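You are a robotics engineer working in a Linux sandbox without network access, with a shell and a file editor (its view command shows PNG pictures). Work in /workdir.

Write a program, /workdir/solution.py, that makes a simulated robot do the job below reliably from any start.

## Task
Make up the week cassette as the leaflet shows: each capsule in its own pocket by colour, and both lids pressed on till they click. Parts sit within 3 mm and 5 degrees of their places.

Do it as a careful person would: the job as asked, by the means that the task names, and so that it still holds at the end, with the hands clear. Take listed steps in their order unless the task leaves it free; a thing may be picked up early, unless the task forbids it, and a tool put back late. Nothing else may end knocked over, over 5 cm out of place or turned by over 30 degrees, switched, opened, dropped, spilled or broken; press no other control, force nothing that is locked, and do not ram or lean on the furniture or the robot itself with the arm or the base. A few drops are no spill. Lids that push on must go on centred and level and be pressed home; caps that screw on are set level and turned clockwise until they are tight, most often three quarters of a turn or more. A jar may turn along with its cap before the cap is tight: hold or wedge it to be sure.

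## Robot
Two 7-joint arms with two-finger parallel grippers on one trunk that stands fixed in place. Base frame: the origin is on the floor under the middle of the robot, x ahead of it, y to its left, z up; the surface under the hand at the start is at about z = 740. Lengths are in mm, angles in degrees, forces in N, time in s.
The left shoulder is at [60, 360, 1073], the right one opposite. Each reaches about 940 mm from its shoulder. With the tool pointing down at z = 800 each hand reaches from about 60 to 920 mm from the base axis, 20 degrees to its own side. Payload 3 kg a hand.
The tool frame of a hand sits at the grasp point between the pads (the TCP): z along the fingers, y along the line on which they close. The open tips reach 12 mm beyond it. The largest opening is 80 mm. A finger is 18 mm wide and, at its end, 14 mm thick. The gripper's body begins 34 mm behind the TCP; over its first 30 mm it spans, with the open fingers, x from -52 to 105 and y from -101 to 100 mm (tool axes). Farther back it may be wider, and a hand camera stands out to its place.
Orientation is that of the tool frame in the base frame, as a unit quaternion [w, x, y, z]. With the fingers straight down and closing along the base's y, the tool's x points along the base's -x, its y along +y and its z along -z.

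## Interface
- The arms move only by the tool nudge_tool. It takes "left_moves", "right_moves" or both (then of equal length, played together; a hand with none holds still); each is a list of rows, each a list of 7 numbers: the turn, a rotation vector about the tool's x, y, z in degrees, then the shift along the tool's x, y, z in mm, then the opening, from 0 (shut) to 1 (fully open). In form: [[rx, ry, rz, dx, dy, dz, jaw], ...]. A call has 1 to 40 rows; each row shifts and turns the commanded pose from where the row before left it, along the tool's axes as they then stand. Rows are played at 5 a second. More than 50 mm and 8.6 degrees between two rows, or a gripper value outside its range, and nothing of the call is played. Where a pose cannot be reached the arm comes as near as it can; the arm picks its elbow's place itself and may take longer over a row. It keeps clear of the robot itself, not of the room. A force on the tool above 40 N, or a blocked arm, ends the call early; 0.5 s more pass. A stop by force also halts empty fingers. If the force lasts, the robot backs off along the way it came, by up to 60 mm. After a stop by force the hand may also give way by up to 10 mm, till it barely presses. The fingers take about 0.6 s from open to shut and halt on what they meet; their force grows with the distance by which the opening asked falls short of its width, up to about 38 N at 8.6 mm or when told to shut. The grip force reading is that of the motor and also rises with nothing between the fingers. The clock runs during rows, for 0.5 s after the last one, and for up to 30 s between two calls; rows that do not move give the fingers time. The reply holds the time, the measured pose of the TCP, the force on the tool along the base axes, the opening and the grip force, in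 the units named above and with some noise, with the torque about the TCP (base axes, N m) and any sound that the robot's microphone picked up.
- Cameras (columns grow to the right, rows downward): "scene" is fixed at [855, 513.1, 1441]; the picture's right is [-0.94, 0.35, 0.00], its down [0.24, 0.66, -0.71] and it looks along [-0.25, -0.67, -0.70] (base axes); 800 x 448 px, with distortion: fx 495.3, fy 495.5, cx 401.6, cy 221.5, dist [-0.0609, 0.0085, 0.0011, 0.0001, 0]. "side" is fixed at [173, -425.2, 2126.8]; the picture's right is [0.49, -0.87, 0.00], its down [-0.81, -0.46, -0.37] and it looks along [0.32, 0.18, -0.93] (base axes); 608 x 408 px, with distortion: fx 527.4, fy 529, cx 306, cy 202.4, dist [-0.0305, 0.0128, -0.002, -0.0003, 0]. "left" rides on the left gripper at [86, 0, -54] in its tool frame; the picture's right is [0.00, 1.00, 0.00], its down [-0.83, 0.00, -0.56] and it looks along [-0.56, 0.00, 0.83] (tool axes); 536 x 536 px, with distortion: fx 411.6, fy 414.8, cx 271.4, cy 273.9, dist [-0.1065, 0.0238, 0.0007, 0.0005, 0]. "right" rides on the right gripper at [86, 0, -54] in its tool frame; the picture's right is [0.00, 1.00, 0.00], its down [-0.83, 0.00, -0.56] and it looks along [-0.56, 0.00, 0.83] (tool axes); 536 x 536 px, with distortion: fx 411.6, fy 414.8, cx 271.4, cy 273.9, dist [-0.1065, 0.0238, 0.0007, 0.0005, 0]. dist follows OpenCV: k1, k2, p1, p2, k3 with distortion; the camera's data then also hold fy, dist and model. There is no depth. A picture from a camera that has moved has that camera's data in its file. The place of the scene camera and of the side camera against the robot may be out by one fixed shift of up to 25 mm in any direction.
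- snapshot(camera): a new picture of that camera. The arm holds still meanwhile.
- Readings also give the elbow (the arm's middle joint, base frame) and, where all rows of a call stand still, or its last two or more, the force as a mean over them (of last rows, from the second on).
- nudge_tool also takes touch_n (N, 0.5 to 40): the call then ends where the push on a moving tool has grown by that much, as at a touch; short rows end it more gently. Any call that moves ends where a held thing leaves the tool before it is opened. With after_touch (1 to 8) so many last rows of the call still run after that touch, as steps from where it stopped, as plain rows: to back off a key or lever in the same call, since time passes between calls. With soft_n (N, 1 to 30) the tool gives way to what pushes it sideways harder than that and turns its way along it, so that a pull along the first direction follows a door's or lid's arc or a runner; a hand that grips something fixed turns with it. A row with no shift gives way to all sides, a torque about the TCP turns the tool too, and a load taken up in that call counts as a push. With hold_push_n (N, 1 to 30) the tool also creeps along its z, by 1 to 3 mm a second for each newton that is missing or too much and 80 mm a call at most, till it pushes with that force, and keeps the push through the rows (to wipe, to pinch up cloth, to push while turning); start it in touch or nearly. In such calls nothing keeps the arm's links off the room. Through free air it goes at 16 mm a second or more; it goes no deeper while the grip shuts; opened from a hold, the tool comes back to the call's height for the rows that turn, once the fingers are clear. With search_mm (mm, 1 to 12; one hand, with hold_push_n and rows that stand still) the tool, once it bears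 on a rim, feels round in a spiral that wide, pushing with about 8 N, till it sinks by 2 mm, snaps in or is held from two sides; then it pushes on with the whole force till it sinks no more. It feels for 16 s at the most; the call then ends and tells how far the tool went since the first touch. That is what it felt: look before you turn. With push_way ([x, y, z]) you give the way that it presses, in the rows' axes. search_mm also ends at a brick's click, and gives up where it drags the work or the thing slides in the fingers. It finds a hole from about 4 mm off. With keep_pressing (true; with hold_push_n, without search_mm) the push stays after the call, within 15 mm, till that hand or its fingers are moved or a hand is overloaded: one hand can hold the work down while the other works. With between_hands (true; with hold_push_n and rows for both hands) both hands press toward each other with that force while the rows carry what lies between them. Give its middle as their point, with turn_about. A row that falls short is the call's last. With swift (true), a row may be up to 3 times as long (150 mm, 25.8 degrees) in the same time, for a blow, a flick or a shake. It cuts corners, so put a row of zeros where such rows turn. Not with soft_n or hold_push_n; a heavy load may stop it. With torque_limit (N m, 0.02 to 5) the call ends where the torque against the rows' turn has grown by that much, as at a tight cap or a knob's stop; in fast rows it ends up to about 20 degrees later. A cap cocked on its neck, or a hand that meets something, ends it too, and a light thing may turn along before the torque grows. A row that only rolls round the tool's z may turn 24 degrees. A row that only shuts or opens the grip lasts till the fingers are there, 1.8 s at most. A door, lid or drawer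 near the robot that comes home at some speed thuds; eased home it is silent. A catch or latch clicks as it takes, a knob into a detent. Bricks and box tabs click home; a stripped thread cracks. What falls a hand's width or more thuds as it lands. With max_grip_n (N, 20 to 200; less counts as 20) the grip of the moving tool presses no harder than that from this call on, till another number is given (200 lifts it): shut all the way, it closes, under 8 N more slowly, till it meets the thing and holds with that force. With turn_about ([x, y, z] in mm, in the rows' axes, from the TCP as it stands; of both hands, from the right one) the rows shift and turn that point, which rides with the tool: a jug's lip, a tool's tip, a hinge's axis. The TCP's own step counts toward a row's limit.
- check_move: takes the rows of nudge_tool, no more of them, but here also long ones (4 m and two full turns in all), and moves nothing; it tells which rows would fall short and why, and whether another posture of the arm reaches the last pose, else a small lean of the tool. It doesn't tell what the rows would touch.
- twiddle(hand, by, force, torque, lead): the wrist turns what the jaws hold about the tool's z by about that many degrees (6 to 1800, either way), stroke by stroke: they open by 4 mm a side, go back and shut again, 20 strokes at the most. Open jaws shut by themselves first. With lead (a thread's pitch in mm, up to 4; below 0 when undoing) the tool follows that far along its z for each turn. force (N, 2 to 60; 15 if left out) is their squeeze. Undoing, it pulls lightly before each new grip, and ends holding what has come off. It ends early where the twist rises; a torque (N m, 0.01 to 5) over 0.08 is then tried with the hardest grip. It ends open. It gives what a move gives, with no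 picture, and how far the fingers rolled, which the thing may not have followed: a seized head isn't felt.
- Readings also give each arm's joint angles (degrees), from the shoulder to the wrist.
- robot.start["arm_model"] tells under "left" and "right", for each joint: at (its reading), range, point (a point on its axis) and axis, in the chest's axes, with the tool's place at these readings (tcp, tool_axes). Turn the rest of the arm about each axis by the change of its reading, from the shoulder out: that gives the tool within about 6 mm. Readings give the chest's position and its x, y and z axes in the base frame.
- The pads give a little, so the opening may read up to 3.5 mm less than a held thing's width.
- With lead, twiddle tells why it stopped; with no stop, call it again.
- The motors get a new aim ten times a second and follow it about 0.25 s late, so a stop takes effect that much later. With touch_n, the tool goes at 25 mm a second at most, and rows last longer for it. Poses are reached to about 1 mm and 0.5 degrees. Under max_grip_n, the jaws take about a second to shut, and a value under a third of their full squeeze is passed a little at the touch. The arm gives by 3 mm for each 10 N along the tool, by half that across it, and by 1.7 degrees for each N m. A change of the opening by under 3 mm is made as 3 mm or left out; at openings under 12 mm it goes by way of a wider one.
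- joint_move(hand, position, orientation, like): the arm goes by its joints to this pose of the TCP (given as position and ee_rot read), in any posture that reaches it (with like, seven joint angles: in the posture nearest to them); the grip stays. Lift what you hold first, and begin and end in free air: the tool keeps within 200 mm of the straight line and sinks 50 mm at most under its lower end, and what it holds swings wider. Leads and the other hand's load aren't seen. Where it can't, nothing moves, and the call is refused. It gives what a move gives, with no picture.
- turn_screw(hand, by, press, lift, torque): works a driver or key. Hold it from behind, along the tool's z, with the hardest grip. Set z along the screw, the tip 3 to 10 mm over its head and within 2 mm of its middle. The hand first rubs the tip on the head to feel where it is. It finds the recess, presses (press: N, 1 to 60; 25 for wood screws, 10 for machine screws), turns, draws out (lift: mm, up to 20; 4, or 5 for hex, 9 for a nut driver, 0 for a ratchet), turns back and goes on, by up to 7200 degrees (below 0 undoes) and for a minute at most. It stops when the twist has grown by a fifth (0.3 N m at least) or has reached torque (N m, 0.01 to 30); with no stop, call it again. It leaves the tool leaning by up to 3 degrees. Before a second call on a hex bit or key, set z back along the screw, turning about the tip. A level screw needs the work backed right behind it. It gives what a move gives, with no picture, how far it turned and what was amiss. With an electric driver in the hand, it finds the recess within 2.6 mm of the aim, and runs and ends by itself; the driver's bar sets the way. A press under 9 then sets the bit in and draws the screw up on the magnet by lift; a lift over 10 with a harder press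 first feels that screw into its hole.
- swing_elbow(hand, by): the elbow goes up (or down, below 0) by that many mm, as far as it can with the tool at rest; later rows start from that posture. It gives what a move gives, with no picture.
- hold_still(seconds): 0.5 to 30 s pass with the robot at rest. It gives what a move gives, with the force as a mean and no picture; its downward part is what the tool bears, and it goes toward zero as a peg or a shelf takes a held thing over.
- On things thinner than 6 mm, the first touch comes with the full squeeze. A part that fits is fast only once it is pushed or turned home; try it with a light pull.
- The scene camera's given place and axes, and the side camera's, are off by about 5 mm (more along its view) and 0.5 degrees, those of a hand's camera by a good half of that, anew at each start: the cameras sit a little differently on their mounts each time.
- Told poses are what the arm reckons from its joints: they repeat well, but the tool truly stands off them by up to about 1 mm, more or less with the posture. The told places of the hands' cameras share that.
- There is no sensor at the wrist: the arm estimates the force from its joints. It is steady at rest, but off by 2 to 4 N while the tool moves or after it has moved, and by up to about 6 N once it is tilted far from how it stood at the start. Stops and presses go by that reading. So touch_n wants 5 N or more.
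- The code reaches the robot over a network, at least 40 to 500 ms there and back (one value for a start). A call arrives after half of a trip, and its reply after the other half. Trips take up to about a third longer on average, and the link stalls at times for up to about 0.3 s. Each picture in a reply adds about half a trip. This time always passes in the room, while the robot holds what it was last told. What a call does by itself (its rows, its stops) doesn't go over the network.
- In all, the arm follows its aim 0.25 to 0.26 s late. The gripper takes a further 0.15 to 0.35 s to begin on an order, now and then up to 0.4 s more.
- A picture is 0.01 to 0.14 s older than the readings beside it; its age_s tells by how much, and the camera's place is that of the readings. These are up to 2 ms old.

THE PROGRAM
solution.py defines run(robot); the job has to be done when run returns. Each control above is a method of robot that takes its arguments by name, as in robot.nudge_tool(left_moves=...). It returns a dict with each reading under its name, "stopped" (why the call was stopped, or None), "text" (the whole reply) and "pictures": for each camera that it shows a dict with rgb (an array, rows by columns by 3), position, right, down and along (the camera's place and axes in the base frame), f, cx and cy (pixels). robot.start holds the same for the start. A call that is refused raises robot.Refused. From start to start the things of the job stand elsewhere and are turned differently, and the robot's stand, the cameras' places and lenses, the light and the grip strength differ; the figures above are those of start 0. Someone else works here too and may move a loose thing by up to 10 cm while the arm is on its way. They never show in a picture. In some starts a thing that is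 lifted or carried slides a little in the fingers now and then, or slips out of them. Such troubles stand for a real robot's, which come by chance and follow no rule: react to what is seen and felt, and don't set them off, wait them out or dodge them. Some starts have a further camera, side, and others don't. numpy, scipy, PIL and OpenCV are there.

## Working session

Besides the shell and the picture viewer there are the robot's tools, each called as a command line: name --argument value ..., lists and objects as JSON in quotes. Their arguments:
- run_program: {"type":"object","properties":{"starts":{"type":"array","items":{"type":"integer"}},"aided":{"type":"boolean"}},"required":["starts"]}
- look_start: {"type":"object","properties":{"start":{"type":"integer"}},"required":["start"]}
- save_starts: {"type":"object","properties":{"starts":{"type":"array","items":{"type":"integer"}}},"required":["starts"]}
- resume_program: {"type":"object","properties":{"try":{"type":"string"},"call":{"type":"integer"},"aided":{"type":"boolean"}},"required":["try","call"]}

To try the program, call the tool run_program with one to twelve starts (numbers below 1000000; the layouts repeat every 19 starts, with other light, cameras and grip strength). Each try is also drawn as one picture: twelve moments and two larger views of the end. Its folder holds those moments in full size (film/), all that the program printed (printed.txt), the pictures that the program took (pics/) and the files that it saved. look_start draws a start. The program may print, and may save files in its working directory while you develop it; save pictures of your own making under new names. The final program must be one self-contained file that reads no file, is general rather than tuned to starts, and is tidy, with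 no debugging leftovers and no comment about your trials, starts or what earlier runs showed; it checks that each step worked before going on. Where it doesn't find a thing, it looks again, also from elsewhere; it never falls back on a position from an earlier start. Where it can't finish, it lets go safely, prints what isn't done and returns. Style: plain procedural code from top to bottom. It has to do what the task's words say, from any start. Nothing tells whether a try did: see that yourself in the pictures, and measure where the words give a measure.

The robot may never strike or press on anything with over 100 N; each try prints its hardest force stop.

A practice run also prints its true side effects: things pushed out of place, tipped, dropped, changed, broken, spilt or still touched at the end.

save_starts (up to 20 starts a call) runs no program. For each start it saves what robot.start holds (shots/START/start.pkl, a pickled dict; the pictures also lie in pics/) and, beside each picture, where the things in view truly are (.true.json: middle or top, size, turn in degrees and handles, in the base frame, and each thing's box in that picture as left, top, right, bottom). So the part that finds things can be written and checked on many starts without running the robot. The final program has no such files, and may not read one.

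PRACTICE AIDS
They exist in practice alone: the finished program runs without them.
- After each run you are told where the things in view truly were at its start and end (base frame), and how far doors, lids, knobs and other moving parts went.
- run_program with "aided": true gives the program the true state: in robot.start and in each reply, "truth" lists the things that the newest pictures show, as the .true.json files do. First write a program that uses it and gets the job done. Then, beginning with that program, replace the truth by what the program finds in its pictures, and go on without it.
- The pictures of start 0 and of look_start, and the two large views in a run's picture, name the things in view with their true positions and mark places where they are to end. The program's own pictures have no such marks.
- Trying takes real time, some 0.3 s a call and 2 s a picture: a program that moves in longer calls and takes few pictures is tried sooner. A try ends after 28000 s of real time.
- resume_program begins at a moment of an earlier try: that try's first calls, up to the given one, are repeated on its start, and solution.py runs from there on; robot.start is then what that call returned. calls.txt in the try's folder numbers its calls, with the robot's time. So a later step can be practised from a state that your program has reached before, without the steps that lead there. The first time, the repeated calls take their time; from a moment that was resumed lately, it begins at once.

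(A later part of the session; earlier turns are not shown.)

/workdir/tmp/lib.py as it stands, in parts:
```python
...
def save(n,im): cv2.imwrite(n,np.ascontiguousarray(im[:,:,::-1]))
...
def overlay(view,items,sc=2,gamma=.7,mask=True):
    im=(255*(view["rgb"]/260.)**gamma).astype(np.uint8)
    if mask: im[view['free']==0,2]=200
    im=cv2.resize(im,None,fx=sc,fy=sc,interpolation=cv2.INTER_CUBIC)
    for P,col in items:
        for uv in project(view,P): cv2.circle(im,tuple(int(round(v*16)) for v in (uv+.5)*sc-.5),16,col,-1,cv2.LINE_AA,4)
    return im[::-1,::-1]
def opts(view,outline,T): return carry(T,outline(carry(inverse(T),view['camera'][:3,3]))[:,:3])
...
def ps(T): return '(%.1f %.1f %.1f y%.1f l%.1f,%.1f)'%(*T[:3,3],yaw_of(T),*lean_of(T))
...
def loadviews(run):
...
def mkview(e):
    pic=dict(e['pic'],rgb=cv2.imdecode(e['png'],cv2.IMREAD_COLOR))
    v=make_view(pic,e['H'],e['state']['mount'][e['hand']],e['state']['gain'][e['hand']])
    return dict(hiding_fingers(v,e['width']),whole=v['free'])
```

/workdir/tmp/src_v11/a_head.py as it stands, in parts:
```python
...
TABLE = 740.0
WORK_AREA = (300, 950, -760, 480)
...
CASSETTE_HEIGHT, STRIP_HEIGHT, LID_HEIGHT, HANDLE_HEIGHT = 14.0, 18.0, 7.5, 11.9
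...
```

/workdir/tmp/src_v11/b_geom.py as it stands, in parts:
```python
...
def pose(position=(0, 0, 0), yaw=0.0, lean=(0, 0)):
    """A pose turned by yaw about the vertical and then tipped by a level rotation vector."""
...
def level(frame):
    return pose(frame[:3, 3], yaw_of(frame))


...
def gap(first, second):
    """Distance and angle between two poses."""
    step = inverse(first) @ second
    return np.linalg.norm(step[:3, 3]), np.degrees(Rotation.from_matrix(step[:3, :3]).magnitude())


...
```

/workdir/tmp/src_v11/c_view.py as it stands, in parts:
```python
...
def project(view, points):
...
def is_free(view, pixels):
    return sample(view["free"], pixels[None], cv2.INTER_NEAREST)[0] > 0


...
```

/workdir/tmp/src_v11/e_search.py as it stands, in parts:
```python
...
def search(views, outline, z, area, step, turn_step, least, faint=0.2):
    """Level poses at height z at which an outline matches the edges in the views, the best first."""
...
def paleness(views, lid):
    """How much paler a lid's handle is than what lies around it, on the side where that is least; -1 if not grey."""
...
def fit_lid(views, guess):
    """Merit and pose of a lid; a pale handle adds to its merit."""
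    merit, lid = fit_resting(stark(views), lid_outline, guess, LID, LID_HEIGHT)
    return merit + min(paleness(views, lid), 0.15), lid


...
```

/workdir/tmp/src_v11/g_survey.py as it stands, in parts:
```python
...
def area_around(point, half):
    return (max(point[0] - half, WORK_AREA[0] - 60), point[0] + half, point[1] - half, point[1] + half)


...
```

View /workdir/tmp/o.png

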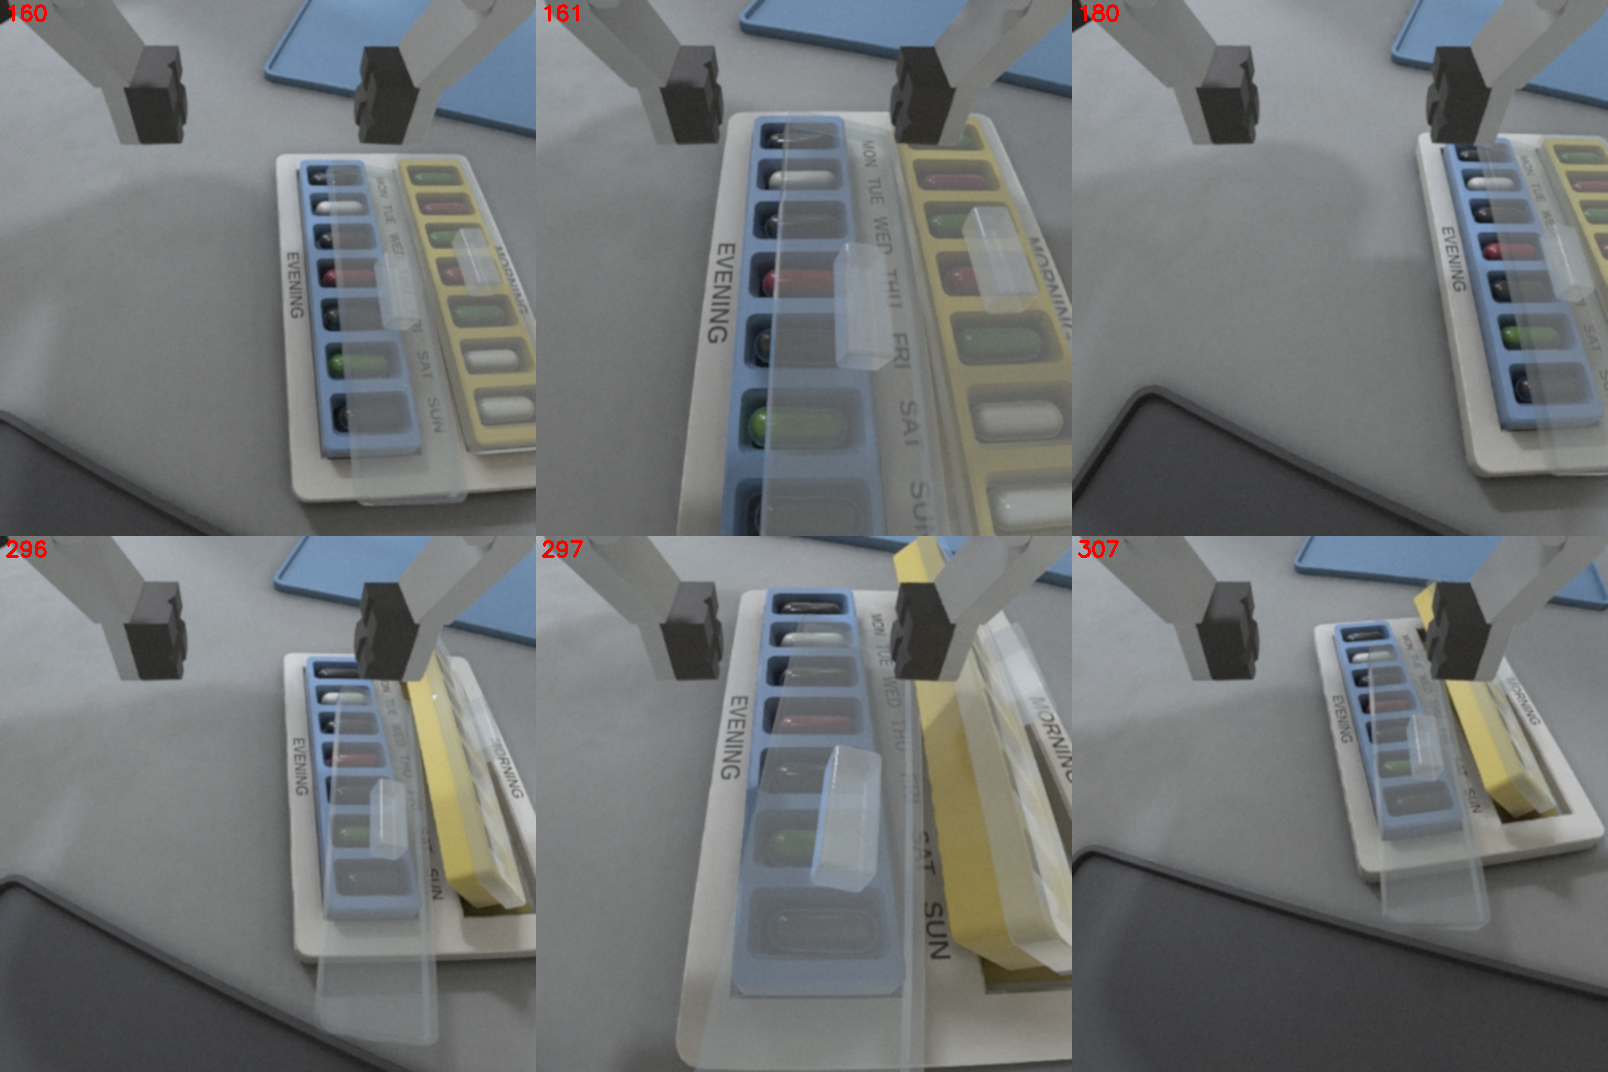

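```bash
cd /workdir; grep -n "def find_lids" -B60 -A50 src/e_search.py; grep -n "def lid_outline" -A30 src/d_models.py; grep -n "def best_fit" -A25 src/*.py | head -60
```

```text
171-    LOG('strip', name, round(best[0], 2), end=' ')  #DBG
172-    return best[1]
173-
174-
175-def mottling(views, strip):
176-    """Above zero if this face of a strip shows pockets, below zero if it is plain, zero if it is not seen."""
177-    marks = []
178-    for view in views:
179-        pixels = project(view, carry(strip, grid(np.arange(-66, 67, 2), 8, 0)))
180-        seen = is_free(view, pixels)
181-        if unit(carry(inverse(strip), view["camera"][:3, 3]))[2] > 0.2 and seen.mean() > 0.5:
182-            shade = np.log(sample(view["rgb"], pixels[seen][None])[0].mean(axis=1))
183-            marks.append(np.mean(np.abs(shade[4:] - shade[:-4])) - 0.05)
184-    LOG('mottling', np.array(marks), end=' ')  #DBG
185-    return np.mean(marks) if marks else 0.0
186-
187-
188-def find_tipped_strip(views, area, name):
189-    """The pose of a strip that lies on its side; None if it is not seen."""
190-    def outline(eye):
191-        return box_outline(eye, 0, STRIP[0], STRIP_HEIGHT / 2, 4, 2 * STRIP[1])
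192-
193-    for guess in search(views, outline, TABLE + 2 + 2 * STRIP[1], area, 1.5, 3, 0.5)[:8]:
194-        if strip_colour(views, guess) == name:
195-            side, share, _ = fit_outline(views, outline, guess, (3, 3, 3, 0.5, 0.5, 3), (4, 2, 1.5))
196-            LOG('on side', PS(side), round(share, 2), end=' ')  #DBG
197-            if share > 0.7:
198-                faces = [side @ pose(yaw=yaw) @ pose((0, STRIP_HEIGHT / 2, -STRIP[1]), 0, (-90, 0)) for yaw in (0, 180)]
199-                return max(faces, key=lambda face: mottling(views, face))
200-    return None
201-
202-
203-def paleness(views, lid):
204-    """How much paler a lid's handle is than what lies around it, on the side where that is least; -1 if not grey."""
205-    xs, ys, z = np.arange(-12, 13, 3), np.arange(-3, 4, 1.5), HANDLE_HEIGHT / 2
206-    rises, tints = [], []
207-    for view in views:
208-        eye = carry(inverse(lid), view["camera"][:3, 3])
209-        x, y = np.abs(eye[:2]) / eye[2] * z + HANDLE + 2.5
210-        parts = [grid(xs, ys, z), grid(xs, y, z), grid(xs, -y, z), grid(x, ys, z), grid(-x, ys, z)]
211-        pixels = [project(view, carry(lid, part)) for part in parts]
212-        if is_free(view, np.vstack(pixels)).all():
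213-            core, *sides = [np.log(sample(view["rgb"], part[None])[0]) for part in pixels]
214-            rises.append([core.min(axis=1).mean() - side.min(axis=1).mean() for side in sides])
215-            tints.append(np.ptp(core, axis=1).mean())
216-    DBS['tint'] = np.mean(tints) if tints else 9  #DBG
217-    return np.mean(rises, axis=0).min() if rises and np.mean(tints) < 0.3 else -1.0
218-
219-
220-def stark(views):
221-    """The views with their contrast doubled, which brings out the edges of a clear lid."""
222-    return [dict(view, rgb=view["rgb"] ** 2 / 100) for view in views]
223-
224-
225-def fit_lid(views, guess):
226-    """Merit and pose of a lid; a pale handle adds to its merit."""
227-    merit, lid = fit_resting(stark(views), lid_outline, guess, LID, LID_HEIGHT)
228-    return merit + min(paleness(views, lid), 0.15), lid
229-
230-
231:def find_lids(views, area):
232-    """Merit and pose of all that looks like a lid."""
233-    lids = []
234-    for floor in (2, 9, 16, 23):
235-        for guess in search(views, lid_outline, TABLE + floor + LID_HEIGHT, area, 1.5, 3, 0.2, 0.04)[:60]:
236-            known = any(merit > 0.9 and box_distance(lid, LID, guess[:3, 3]) < 10 for merit, lid in lids)
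237-            if not known and paleness(views, guess) > 0.02:
238-                lids.append(fit_lid(views, guess))
239-    lids.sort(key=merit_of, reverse=True)
240-    return [(merit, lid) for index, (merit, lid) in enumerate(lids)
241-            if merit > 0.45 and all(box_distance(other, LID, lid[:3, 3]) > 10 for _, other in lids[:index])]
242-
243-
244-def hue_only(views):
245-    """The views with their shading taken out."""
246-    return [dict(view, rgb=100 * view["rgb"] / view["rgb"].mean(axis=2, keepdims=True)) for view in views]
247-
248-
249-def find_mat(views, area):
250-    views = hue_only(views)
251-    for guess in search(views, mat_outline, TABLE + RIM_HEIGHT, area, 2.0, 1.5, 0.3, 0.1)[:1]:
252-        frame, share, _ = fit_outline(views, mat_outline, guess, (5, 5, 0.1, 0.02, 0.02, 2), (8, 4, 2))
253-        if share > 0.3:
254-            return frame
255-    return None
256-
257-
258-def judge_capsule(view, frame):
259-    """The colour of the capsule at this pose and how well it stands out from the ground on its weakest side."""
260-    rim = capsule_outline(carry(inverse(frame), view["camera"][:3, 3]))[:, :3]
261-    axis = np.clip(rim, -CAPSULE_CORE, CAPSULE_CORE) * (1, 0, 0)
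262-    inner, outer = (project(view, carry(frame, axis + scale * (rim - axis))) for scale in (0.6, 1.5))
263-    if not is_free(view, outer).all():
264-        return None, 0.0
265-    inside, outside = (sample(view["rgb"], pixels[None])[0] for pixels in (inner, outer))
266-    colour = np.median(inside, axis=0)
267-    mottle, contrast = (np.linalg.norm(np.log(part / colour) @ CONTRAST_AXES, axis=1) for part in (inside, outside))
268-    contrast = contrast.reshape(4, -1)
269-    sides = np.concatenate([np.median(contrast[:2], axis=1), np.median(contrast[2:, 3:-3], axis=1)])
270-    clearness = sides.min() - max(0.1, 0.4 * sides.max(), 1.6 * np.median(mottle))
271-    return capsule_colour(colour, np.median(outside, axis=0)), clearness
272-
273-
274-def find_capsules(view, area, z):
275-    """The capsules that one view shows near height z, each with its pose and its colour."""
276-    found = []
277-    for guess in search([view], capsule_outline, z, area, 1.0, 15, 0.4)[:40]:
278-        frame, share, _ = fit_outline([view], capsule_outline, guess, (3, 3, 0.1, 0.01, 0.1, 15), (3, 2, 1.5))
279-        colour, clearness = judge_capsule(view, frame)
280-        if share > 0.6 and colour and clearness > 0:
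281-            found.append((-share * clearness, {"pose": frame, "colour": colour}))
62:def lid_outline(eye):
63-    skirt = silhouette(eye, LID, 5, LID_HEIGHT, 3.0)
64-    behind = skirt[:, :3] + (eye - skirt[:, :3]) * (HANDLE_HEIGHT / 2 / eye[2])
65-    clear = (np.abs(behind[:, 0]) > 26) | (np.abs(behind[:, 1]) > 14)
66-    return np.vstack([skirt[clear]] + [rectangle(0, 0, z, *HANDLE, 1.5, 2.0) for z in (0, HANDLE_HEIGHT)])
67-
68-
69-def mat_outline(eye):
70-    return silhouette(eye, MAT, 16, RIM_HEIGHT, 5.0)
71-
72-
73-def capsule_outline(eye):
74-    ahead = unit(eye)
75-    side = unit(np.cross(ahead, (1, 0, 0)))
76-    endwise = np.cross(side, ahead)
77-    end = np.array([CAPSULE_CORE, 0, 0])
78-    edges = [line(sign * CAPSULE_RADIUS * side - end, sign * CAPSULE_RADIUS * side + end, 1.6) for sign in (1, -1)]
79-    angles = np.radians(np.linspace(-80, 80, 10))[:, None]
80-    for sign in (1, -1):
81-        points = sign * (end + CAPSULE_RADIUS * (np.cos(angles) * endwise + np.sin(angles) * side))
82-        edges.append(np.hstack([points, np.cos(angles) * side - np.sin(angles) * endwise]))
83-    return np.vstack(edges)
84-
85-
86-def drawing_outline(eye):
87-    """The filled strips as the leaflet draws them from above."""
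88-    edges = [rectangle(0, y, 0, *STRIP, 4) for y in ROWS.values()]
89-    return np.vstack(edges + [rectangle(x, y, 0, CAPSULE_RADIUS, 12.5, 3) for x in POCKETS for y in ROWS.values()])
90-
91-
92-def find_mount(pictures, told, opening):
src/c_view.py:140:def best_fit(views, outline, starts, spread, reaches, enough):
src/c_view.py-141-    """The first fit from several starts that has so large a share, or else the best."""
src/c_view.py-142-    fits = []
src/c_view.py-143-    for start in starts:
src/c_view.py-144-        fits.append(fit_outline(views, outline, start, spread, reaches))
src/c_view.py-145-        if fits[-1][1] >= enough:
src/c_view.py-146-            break
src/c_view.py-147-    return max(fits, key=lambda fit: fit[1])
src/c_view.py-148-
```

```bash
cd /workdir; cat tmp/lib.py; grep -n "def fit_lid" -A22 src/*.py; grep -n "def fit_outline" -A45 src/*.py
```

```text
import glob,pickle,json,os,sys,time
for _f in sorted(glob.glob('/workdir/src/*.py')): exec(compile(open(_f).read(),_f,'exec'))
np.set_printoptions(suppress=True,precision=2,linewidth=170)
def save(n,im): cv2.imwrite(n,np.ascontiguousarray(im[:,:,::-1]))
def told_tool(r,h):
    q=r[h+'_ee_rot']; T=pose(r[h+'_position']); T[:3,:3]=Rotation.from_quat([*q[1:],q[0]]).as_matrix(); return T@TOOL_AXES
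def loadlog(n):
    return pickle.load(open(f'/workdir/runs/00{5 if n<10 else 6}_start{n}/log.pkl','rb'))
RUNS=[n for n in range(19) if n!=14]
def meanpose(Ts):
    T=pose(np.mean([t[:3,3] for t in Ts],0)); T[:3,:3]=Rotation.from_matrix([t[:3,:3] for t in Ts]).mean().as_matrix(); return T
def loadpic(f):
    p=json.load(open(f[:-4]+'.json')); p={k:(np.array(v) if isinstance(v,list) else v) for k,v in p.items()}; p['rgb']=cv2.imread(f)[:,:,::-1].copy(); return p
def overlay(view,items,sc=2,gamma=.7,mask=True):
    im=(255*(view["rgb"]/260.)**gamma).astype(np.uint8)
    if mask: im[view['free']==0,2]=200
    im=cv2.resize(im,None,fx=sc,fy=sc,interpolation=cv2.INTER_CUBIC)
    for P,col in items:
        for uv in project(view,P): cv2.circle(im,tuple(int(round(v*16)) for v in (uv+.5)*sc-.5),16,col,-1,cv2.LINE_AA,4)
    return im[::-1,::-1]
def opts(view,outline,T): return carry(T,outline(carry(inverse(T),view['camera'][:3,3]))[:,:3])
SC=[]
def logviews(n,tags=('survey',)):
    G=loadlog(n); M=pickle.load(open('/workdir/tmp/mounts.pkl','rb')); V=[]
    gain={h:find_gain([e['pic'] for e in G['log'] if e['tag']=='survey' and e['hand']==h],M[n,h][1],80) for h in SIDES}
    for e in G['log']:
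        if e['tag'] in tags:
            told,mount=M[n,e['hand']]; V.append(hiding_fingers(make_view(e['pic'],camera_pose(e['pic'])@inverse(told),mount,gain[e['hand']]),e['r'][e['hand']+'_width']))
    T={}
    for e in [G['start']]+G['log']:
        for t in e['truth']: T[t['name'],tuple(t['centre'])]=t
    return V,list(T.values())
def ps(T): return '(%.1f %.1f %.1f y%.1f l%.1f,%.1f)'%(*T[:3,3],yaw_of(T),*lean_of(T))
def mosaic(V,area,step,z):
    P=plane_points(area,step,z); out=np.zeros(P.shape,np.uint8); best=np.zeros(P.shape[:2])
    for v in V:
        px=project(v,P); w=sample(v['free'],px,cv2.INTER_NEAREST)/np.linalg.norm(P-v['camera'][:3,3],axis=2)
        m=w>best; out[m]=sample(v['rgb'],px)[m]; best=np.maximum(best,w)
    return out
def up(im): return np.ascontiguousarray(im.transpose(1,0,2)[::-1,::-1])
def loadviews(run):
    out={}
    f=open(sorted(glob.glob(f'/workdir/runs/{run}*/views.pkl')+glob.glob(f'/workdir/runs/{run}/views.pkl'),key=len)[0],'rb')
    while True:
        try: e=pickle.load(f)
        except EOFError: break
        out[e['n']]=e
    if 'gain' not in out[1]['state']:
        g={}
        for h in SIDES:
            es=[e for e in out.values() if e['hand']==h][:3]
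            if es: g[h]=find_gain([dict(e['pic'],rgb=cv2.imdecode(e['png'],cv2.IMREAD_COLOR)) for e in es],es[0]['state']['mount'][h],es[0]['width']) if es[0]['width']>70 else np.ones(3)
        for e in out.values(): e['state']['gain']=g
    return out
def mkview(e):
    pic=dict(e['pic'],rgb=cv2.imdecode(e['png'],cv2.IMREAD_COLOR))
    v=make_view(pic,e['H'],e['state']['mount'][e['hand']],e['state']['gain'][e['hand']])
    return dict(hiding_fingers(v,e['width']),whole=v['free'])
src/e_search.py:225:def fit_lid(views, guess):
src/e_search.py-226-    """Merit and pose of a lid; a pale handle adds to its merit."""
src/e_search.py-227-    merit, lid = fit_resting(stark(views), lid_outline, guess, LID, LID_HEIGHT)
src/e_search.py-228-    return merit + min(paleness(views, lid), 0.15), lid
src/e_search.py-229-
src/e_search.py-230-
src/e_search.py-231-def find_lids(views, area):
src/e_search.py-232-    """Merit and pose of all that looks like a lid."""
src/e_search.py-233-    lids = []
src/e_search.py-234-    for floor in (2, 9, 16, 23):
src/e_search.py-235-        for guess in search(views, lid_outline, TABLE + floor + LID_HEIGHT, area, 1.5, 3, 0.2, 0.04)[:60]:
src/e_search.py-236-            known = any(merit > 0.9 and box_distance(lid, LID, guess[:3, 3]) < 10 for merit, lid in lids)
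src/e_search.py-237-            if not known and paleness(views, guess) > 0.02:
src/e_search.py-238-                lids.append(fit_lid(views, guess))
src/e_search.py-239-    lids.sort(key=merit_of, reverse=True)
src/e_search.py-240-    return [(merit, lid) for index, (merit, lid) in enumerate(lids)
src/e_search.py-241-            if merit > 0.45 and all(box_distance(other, LID, lid[:3, 3]) > 10 for _, other in lids[:index])]
src/e_search.py-242-
src/e_search.py-243-
src/e_search.py-244-def hue_only(views):
src/e_search.py-245-    """The views with their shading taken out."""
src/e_search.py-246-    return [dict(view, rgb=100 * view["rgb"] / view["rgb"].mean(axis=2, keepdims=True)) for view in views]
src/e_search.py-247-
src/c_view.py:105:def fit_outline(views, outline, start, spread, reaches):
src/c_view.py-106-    """Move a pose till its outline lies on the edges in the views.
src/c_view.py-107-
src/c_view.py-108-    outline(eye) gives the edges that are seen from a camera at that place in the thing's frame; spread tells
src/c_view.py-109-    how far the pose may stand from the start along and about its own axes.  Returns the pose, the share of
src/c_view.py-110-    the visible outline that lies on an edge, and the share of the outline that is visible.
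src/c_view.py-111-    """
src/c_view.py-112-    frame, moved = start, np.zeros(6)
src/c_view.py-113-    stiffness = np.diag(1 / np.square(spread))
src/c_view.py-114-    share = shown = 0.0
src/c_view.py-115-    for reach in reaches:
src/c_view.py-116-        rows, misses, visible, total = [], [], 0, 0
src/c_view.py-117-        for view in views:
src/c_view.py-118-            edges = outline(carry(inverse(frame), view["camera"][:3, 3]))
src/c_view.py-119-            points, tangents = carry(frame, edges[:, :3]), edges[:, 3:] @ frame[:3, :3].T
src/c_view.py-120-            offset, slope, seen, found = find_edges(view, points, tangents, reach)
src/c_view.py-121-            scale = np.linalg.norm(slope[found], axis=1)
src/c_view.py-122-            slope = slope[found] @ frame[:3, :3] / scale[:, None]
src/c_view.py-123-            rows.append(np.hstack([slope, np.radians(np.cross(edges[found, :3], slope))]))
src/c_view.py-124-            misses.append(offset[found] / scale)
src/c_view.py-125-            visible, total = visible + seen.sum(), total + len(edges)
src/c_view.py-126-        rows, misses = np.vstack(rows), np.concatenate(misses)
src/c_view.py-127-        if len(misses) < 8:
src/c_view.py-128-            return frame, 0.0, visible / total
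src/c_view.py-129-        step = np.zeros(6)
src/c_view.py-130-        for width in np.geomspace(max(reach, 0.3), max(reach / 6, 0.3), 6):
src/c_view.py-131-            weights = 4 / (1 + np.square((misses - rows @ step) / width)) ** 2
src/c_view.py-132-            step = np.linalg.solve(rows.T * weights @ rows + stiffness, rows.T * weights @ misses - stiffness @ moved)
src/c_view.py-133-        change = pose(step[:3])
src/c_view.py-134-        change[:3, :3] = Rotation.from_rotvec(step[3:], degrees=True).as_matrix()
src/c_view.py-135-        frame, moved = frame @ change, moved + step
src/c_view.py-136-        share, shown = np.sum(np.abs(misses - rows @ step) < 0.7) / visible, visible / total
src/c_view.py-137-    return frame, share, shown
src/c_view.py-138-
src/c_view.py-139-
src/c_view.py-140-def best_fit(views, outline, starts, spread, reaches, enough):
src/c_view.py-141-    """The first fit from several starts that has so large a share, or else the best."""
src/c_view.py-142-    fits = []
src/c_view.py-143-    for start in starts:
src/c_view.py-144-        fits.append(fit_outline(views, outline, start, spread, reaches))
src/c_view.py-145-        if fits[-1][1] >= enough:
src/c_view.py-146-            break
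src/c_view.py-147-    return max(fits, key=lambda fit: fit[1])
src/c_view.py-148-
```

```bash
cd /workdir; grep -n "def fit_resting" -A22 src/*.py; grep -n "^def search" -A50 src/e_search.py; cat > tmp/t1.py <<'E'
exec(open('/workdir/tmp/lib.py').read())
E=loadviews('038_start97')
V=[mkview(E[n]) for n in (160,161)]
res=[]
for x in np.arange(-10,50,4.):
  for y in (-6,-3,0,3,6):
    for z in (764,770):
      g=pose((643,-141,z),114.3)@pose((-x,y,0))
      m,l=fit_lid(V,g); res.append((m,x,y,z,l))
res.sort(key=lambda r:-r[0])
for r in res[:15]: print(round(r[0],2),r[1:4],ps(r[4]),round(paleness(V,r[4]),3))
best=res[0][4]
ims=[overlay(v,[(opts(v,lid_outline,best),(255,0,0)),(opts(v,lid_outline,pose((642.3,-138.8,768.4),114.4,(3.5,-8.8))),(0,255,0))],sc=1.5,mask=False) for v in V]
save('/workdir/tmp/o.png',np.hstack(ims))
E
time python3 tmp/t1.py
```

```text
src/e_search.py:139:def fit_resting(views, outline, guess, half, height):
src/e_search.py-140-    """Fit a strip or lid that looks like a level guess, be it flat or leaning on something.  Returns merit and pose."""
src/e_search.py-141-    views = [view for view in views if is_free(view, project(view, carry(guess, grid((-40, 0, 40), 0, 0)))).any()]
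src/e_search.py-142-    best = (0.0, guess)
src/e_search.py-143-    for lean in [(roll, tip) for roll in (0, 12, -12, 24, -24) for tip in (0, 5, -5) if views]:
src/e_search.py-144-        sight = min((view["camera"][:3, 3] - guess[:3, 3] for view in views), key=np.linalg.norm)
src/e_search.py-145-        tipped = guess @ pose(lean=lean)
src/e_search.py-146-        for lift in np.array(FLOORS) + sunk(tipped, half, height):
src/e_search.py-147-            if abs(lift) < 9 and best[0] < 0.85:
src/e_search.py-148-                start = shifted(tipped, sight * lift / sight[2])
src/e_search.py-149-                frame, share, _ = fit_outline(views, outline, start, (3, 3, 2, 4, 2, 3), (4, 2, 1.2, 1))
src/e_search.py-150-                merit = share - 0.03 * max(0, sunk(frame, half, height) - 1) - np.linalg.norm(lean_of(frame)) / 400
src/e_search.py-151-                best = max(best, (merit, frame), key=merit_of)
src/e_search.py-152-    return best
src/e_search.py-153-
src/e_search.py-154-
src/e_search.py-155-def merit_of(fit):
src/e_search.py-156-    return fit[0]
src/e_search.py-157-
src/e_search.py-158-
src/e_search.py-159-def fit_strip(views, guess):
src/e_search.py-160-    return fit_resting(views, strip_outline, guess, STRIP, STRIP_HEIGHT)
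src/e_search.py-161-
24:def search(views, outline, z, area, step, turn_step, least, faint=0.2):
25-    """Level poses at height z at which an outline matches the edges in the views, the best first."""
26-    points = plane_points(area, step, z)
27-    field = edge_field(views, points, faint)
28-    edges = outline(1e5 * UP)
29-    edges = edges[np.abs(edges[:, 2]) < 8]
30-    half = int(np.linalg.norm(edges[:, :2], axis=1).max() / step) + 2
31-    best, yaws = np.zeros(field.shape[:2], np.float32), np.zeros(field.shape[:2])
32-    for yaw in np.arange(0, 180, turn_step):
33-        cells = np.round(carry(pose(yaw=yaw), edges[:, :3]) / step).astype(int) + half
34-        doubled = 2 * (np.arctan2(edges[:, 4], edges[:, 3]) + np.radians(yaw + 90))
35-        score = 0
36-        for channel, values in enumerate((np.cos(doubled), np.sin(doubled))):
37-            kernel = np.zeros((2 * half + 1, 2 * half + 1), np.float32)
38-            np.add.at(kernel, (cells[:, 1], cells[:, 0]), values / len(edges))
39-            score = score + cv2.filter2D(field[..., channel], -1, kernel, borderType=cv2.BORDER_CONSTANT)
40-        yaws[score > best] = yaw
41-        best = np.maximum(best, score)
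42-    peaks = np.argwhere((best > least) & (best == cv2.dilate(best, np.ones((9, 9), np.uint8))))
43-    peaks = sorted(map(tuple, peaks), key=lambda cell: -best[cell])
44-    return [pose(points[cell], yaws[cell]) for cell in peaks]
45-
46-
47-def colour_at(views, points):
48-    """The median colour at some points in space, in the view that shows them best; None if none does."""
49-    for view in sorted(views, key=lambda view: np.linalg.norm(view["camera"][:3, 3] - points.mean(axis=0))):
50-        pixels = project(view, points)
51-        seen = is_free(view, pixels)
52-        if seen.mean() > 0.5:
53-            return np.median(sample(view["rgb"], pixels[seen][None])[0], axis=0)
54-    return None
55-
56-
57-def pad_colour(view, opening):
58-    """The colour of the dark finger pads, in a view from the hand."""
59-    return colour_at([view], grid(-9, np.outer((1, -1), opening / 2 + np.arange(2, 7)).ravel(), np.arange(-6, 5)))
60-
61-
62-def find_gain(pictures, mount, opening):
63-    """The factors that take a camera's colour cast out, from the finger pads, which are a neutral grey."""
64-    greys = np.array([pad_colour(make_view(picture, np.eye(4), mount), opening) - 4 for picture in pictures])
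65-    return np.median(greys.mean(axis=1, keepdims=True) / greys, axis=0)
66-
67-
68-def hue_of(colour, least=0.18):
69-    """The name of the nearest hue, or "grey" where the colour is not that strong."""
70-    red, _, blue = np.log(colour / colour[1])
71-    if np.hypot(red, blue) < least:
72-        return "grey"
73-    return min(HUES, key=lambda name: abs(wrap(HUES[name] - np.degrees(np.arctan2(blue, red)))))
74-
0.72 (np.float64(34.0), 3, 770) (653.5 -167.7 760.2 y114.7 l3.1,-12.5) 0.017
0.71 (np.float64(30.0), 3, 764) (653.5 -167.7 760.1 y114.7 l2.9,-12.4) 0.015
0.71 (np.float64(34.0), 3, 764) (653.3 -168.0 757.5 y113.6 l7.5,-7.2) 0.027
0.7 (np.float64(38.0), 3, 770) (653.3 -168.0 757.5 y113.6 l7.6,-7.2) 0.027
0.68 (np.float64(26.0), 3, 764) (652.1 -164.8 760.1 y114.6 l5.0,-10.3) -0.006
0.66 (np.float64(38.0), 3, 764) (656.2 -174.7 757.1 y113.7 l7.5,-8.0) 0.001
0.66 (np.float64(-10.0), 3, 764) (637.5 -134.5 766.9 y114.4 l3.9,-9.0) 0.097
0.66 (np.float64(30.0), 3, 770) (652.1 -164.8 760.1 y114.6 l5.0,-10.3) -0.006
0.66 (np.float64(10.0), 6, 770) (644.5 -159.3 780.2 y115.1 l-0.4,-3.4) 0.05
0.65 (np.float64(14.0), 3, 770) (645.0 -149.3 760.4 y114.7 l4.3,-10.3) 0.014
0.65 (np.float64(2.0), 3, 764) (642.5 -146.0 767.5 y114.6 l4.2,-10.6) 0.062
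0.64 (np.float64(-6.0), 3, 764) (639.6 -139.9 767.9 y114.7 l5.1,-8.7) 0.076
0.64 (np.float64(-2.0), 0, 770) (642.8 -139.6 769.3 y114.5 l3.5,-5.5) 0.045
0.63 (np.float64(-10.0), 6, 764) (636.3 -142.4 771.9 y115.6 l1.3,7.1) 0.064
0.63 (np.float64(10.0), 0, 764) (644.3 -145.7 760.1 y113.8 l-7.0,-2.5) 0.025
real	2m30.947s
user	2m28.337s
sys	0m0.697s
```

View /workdir/tmp/o.png

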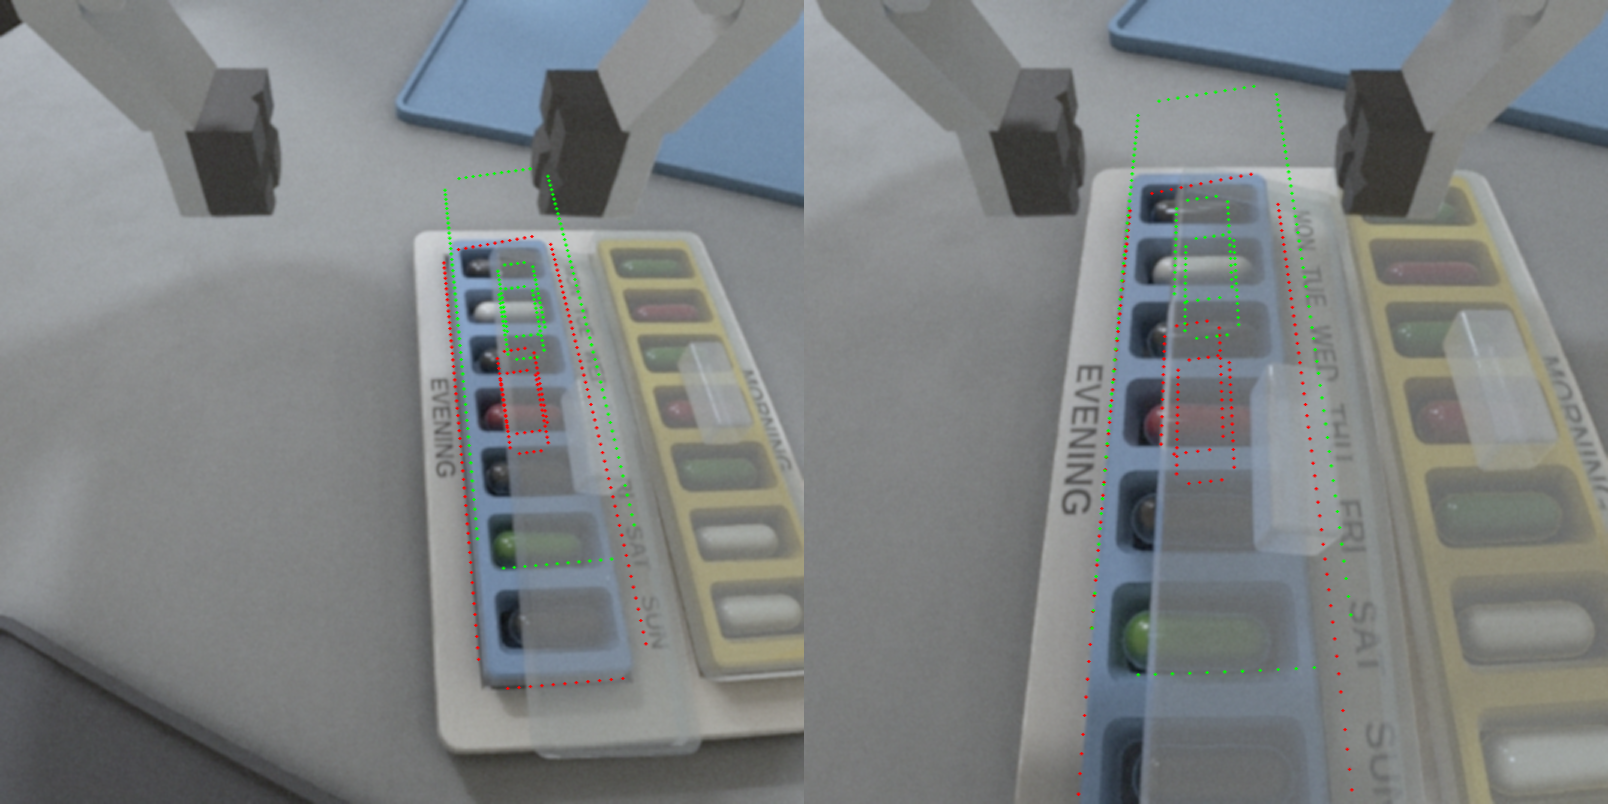

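```bash
cd /workdir; cat > tmp/t1.py <<'E'
exec(open('/workdir/tmp/lib.py').read())
E=loadviews('038_start97')
V=[mkview(E[n]) for n in (160,161)]
res=[]
for x in (-5,0,5,10):
  for y in (-22,-18,-14):
    for z in (768,):
      g=pose((653.5,-167.7,z),114.3)@pose((-15-x,y,0))
      m,l=fit_lid(V,g); res.append((m,x,y,z,l))
res.sort(key=lambda r:-r[0])
for r in res[:8]: print(round(r[0],2),r[1:4],ps(r[4]),round(paleness(V,r[4]),3))
best=res[0][4]
S=[mkview(E[n]) for n in range(151,160)]
print('survey', fit_lid(S,level(best))[0], paleness(S,best), paleness(S,level(best)))
for floor in (2,9,16,23):
    G=search(S, lid_outline, TABLE + floor + LID_HEIGHT, WORK_AREA, 1.5, 3, 0.2, 0.04)
    print(floor,len(G),[(i,ps(g),round(paleness(S,g),3)) for i,g in enumerate(G) if gap(g,best)[0]<12])
    G=search(V[:1], lid_outline, TABLE + floor + LID_HEIGHT, area_around(best[:3,3],130), 1.5, 3, 0.2, 0.04)
    print('  near',floor,len(G),[(i,ps(g),round(paleness(V[:1],g),3)) for i,g in enumerate(G) if gap(g,best)[0]<12])
ims=[overlay(v,[(opts(v,lid_outline,best),(255,0,0))],sc=1,mask=False) for v in V+[s for s in S if is_free(s,project(s,best[None,:3,3])).all()]]
ims=ims[:6]
while len(ims)%3: ims.append(ims[0]*0)
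save('/workdir/tmp/o.png',np.vstack([np.hstack(ims[i:i+3]) for i in range(0,len(ims),3)]))
E
time python3 tmp/t1.py
```

```text
1.04 (5, -14, 768) (674.1 -179.1 770.4 y112.9 l-3.5,12.6) 0.166
1.0 (0, -14, 768) (674.1 -179.1 771.2 y112.8 l-3.8,11.7) 0.171
0.8 (5, -18, 768) (675.4 -178.6 771.2 y112.9 l-9.6,20.7) 0.17
0.8 (10, -14, 768) (676.2 -184.2 770.3 y113.1 l-3.0,12.6) -0.004
0.79 (0, -18, 768) (674.8 -180.6 778.6 y114.1 l-0.5,-1.1) 0.23
0.79 (-5, -14, 768) (670.5 -169.8 769.5 y112.5 l-4.8,12.6) 0.037
0.71 (-5, -18, 768) (673.4 -176.4 778.4 y112.8 l-8.8,8.0) 0.067
0.69 (5, -22, 768) (680.2 -176.1 768.7 y115.3 l-1.6,5.6) 0.109
survey 0.7147089017188054 0.19034512 0.19722955
2 381 []
  near 2 46 []
9 348 []
  near 9 47 []
16 360 []
  near 16 38 []
23 390 []
  near 23 32 [(4, '(674.6 -178.6 770.5 y111.0 l0.0,0.0)', np.float32(0.102))]
real	0m24.690s
user	0m23.850s
sys	0m0.458s
```

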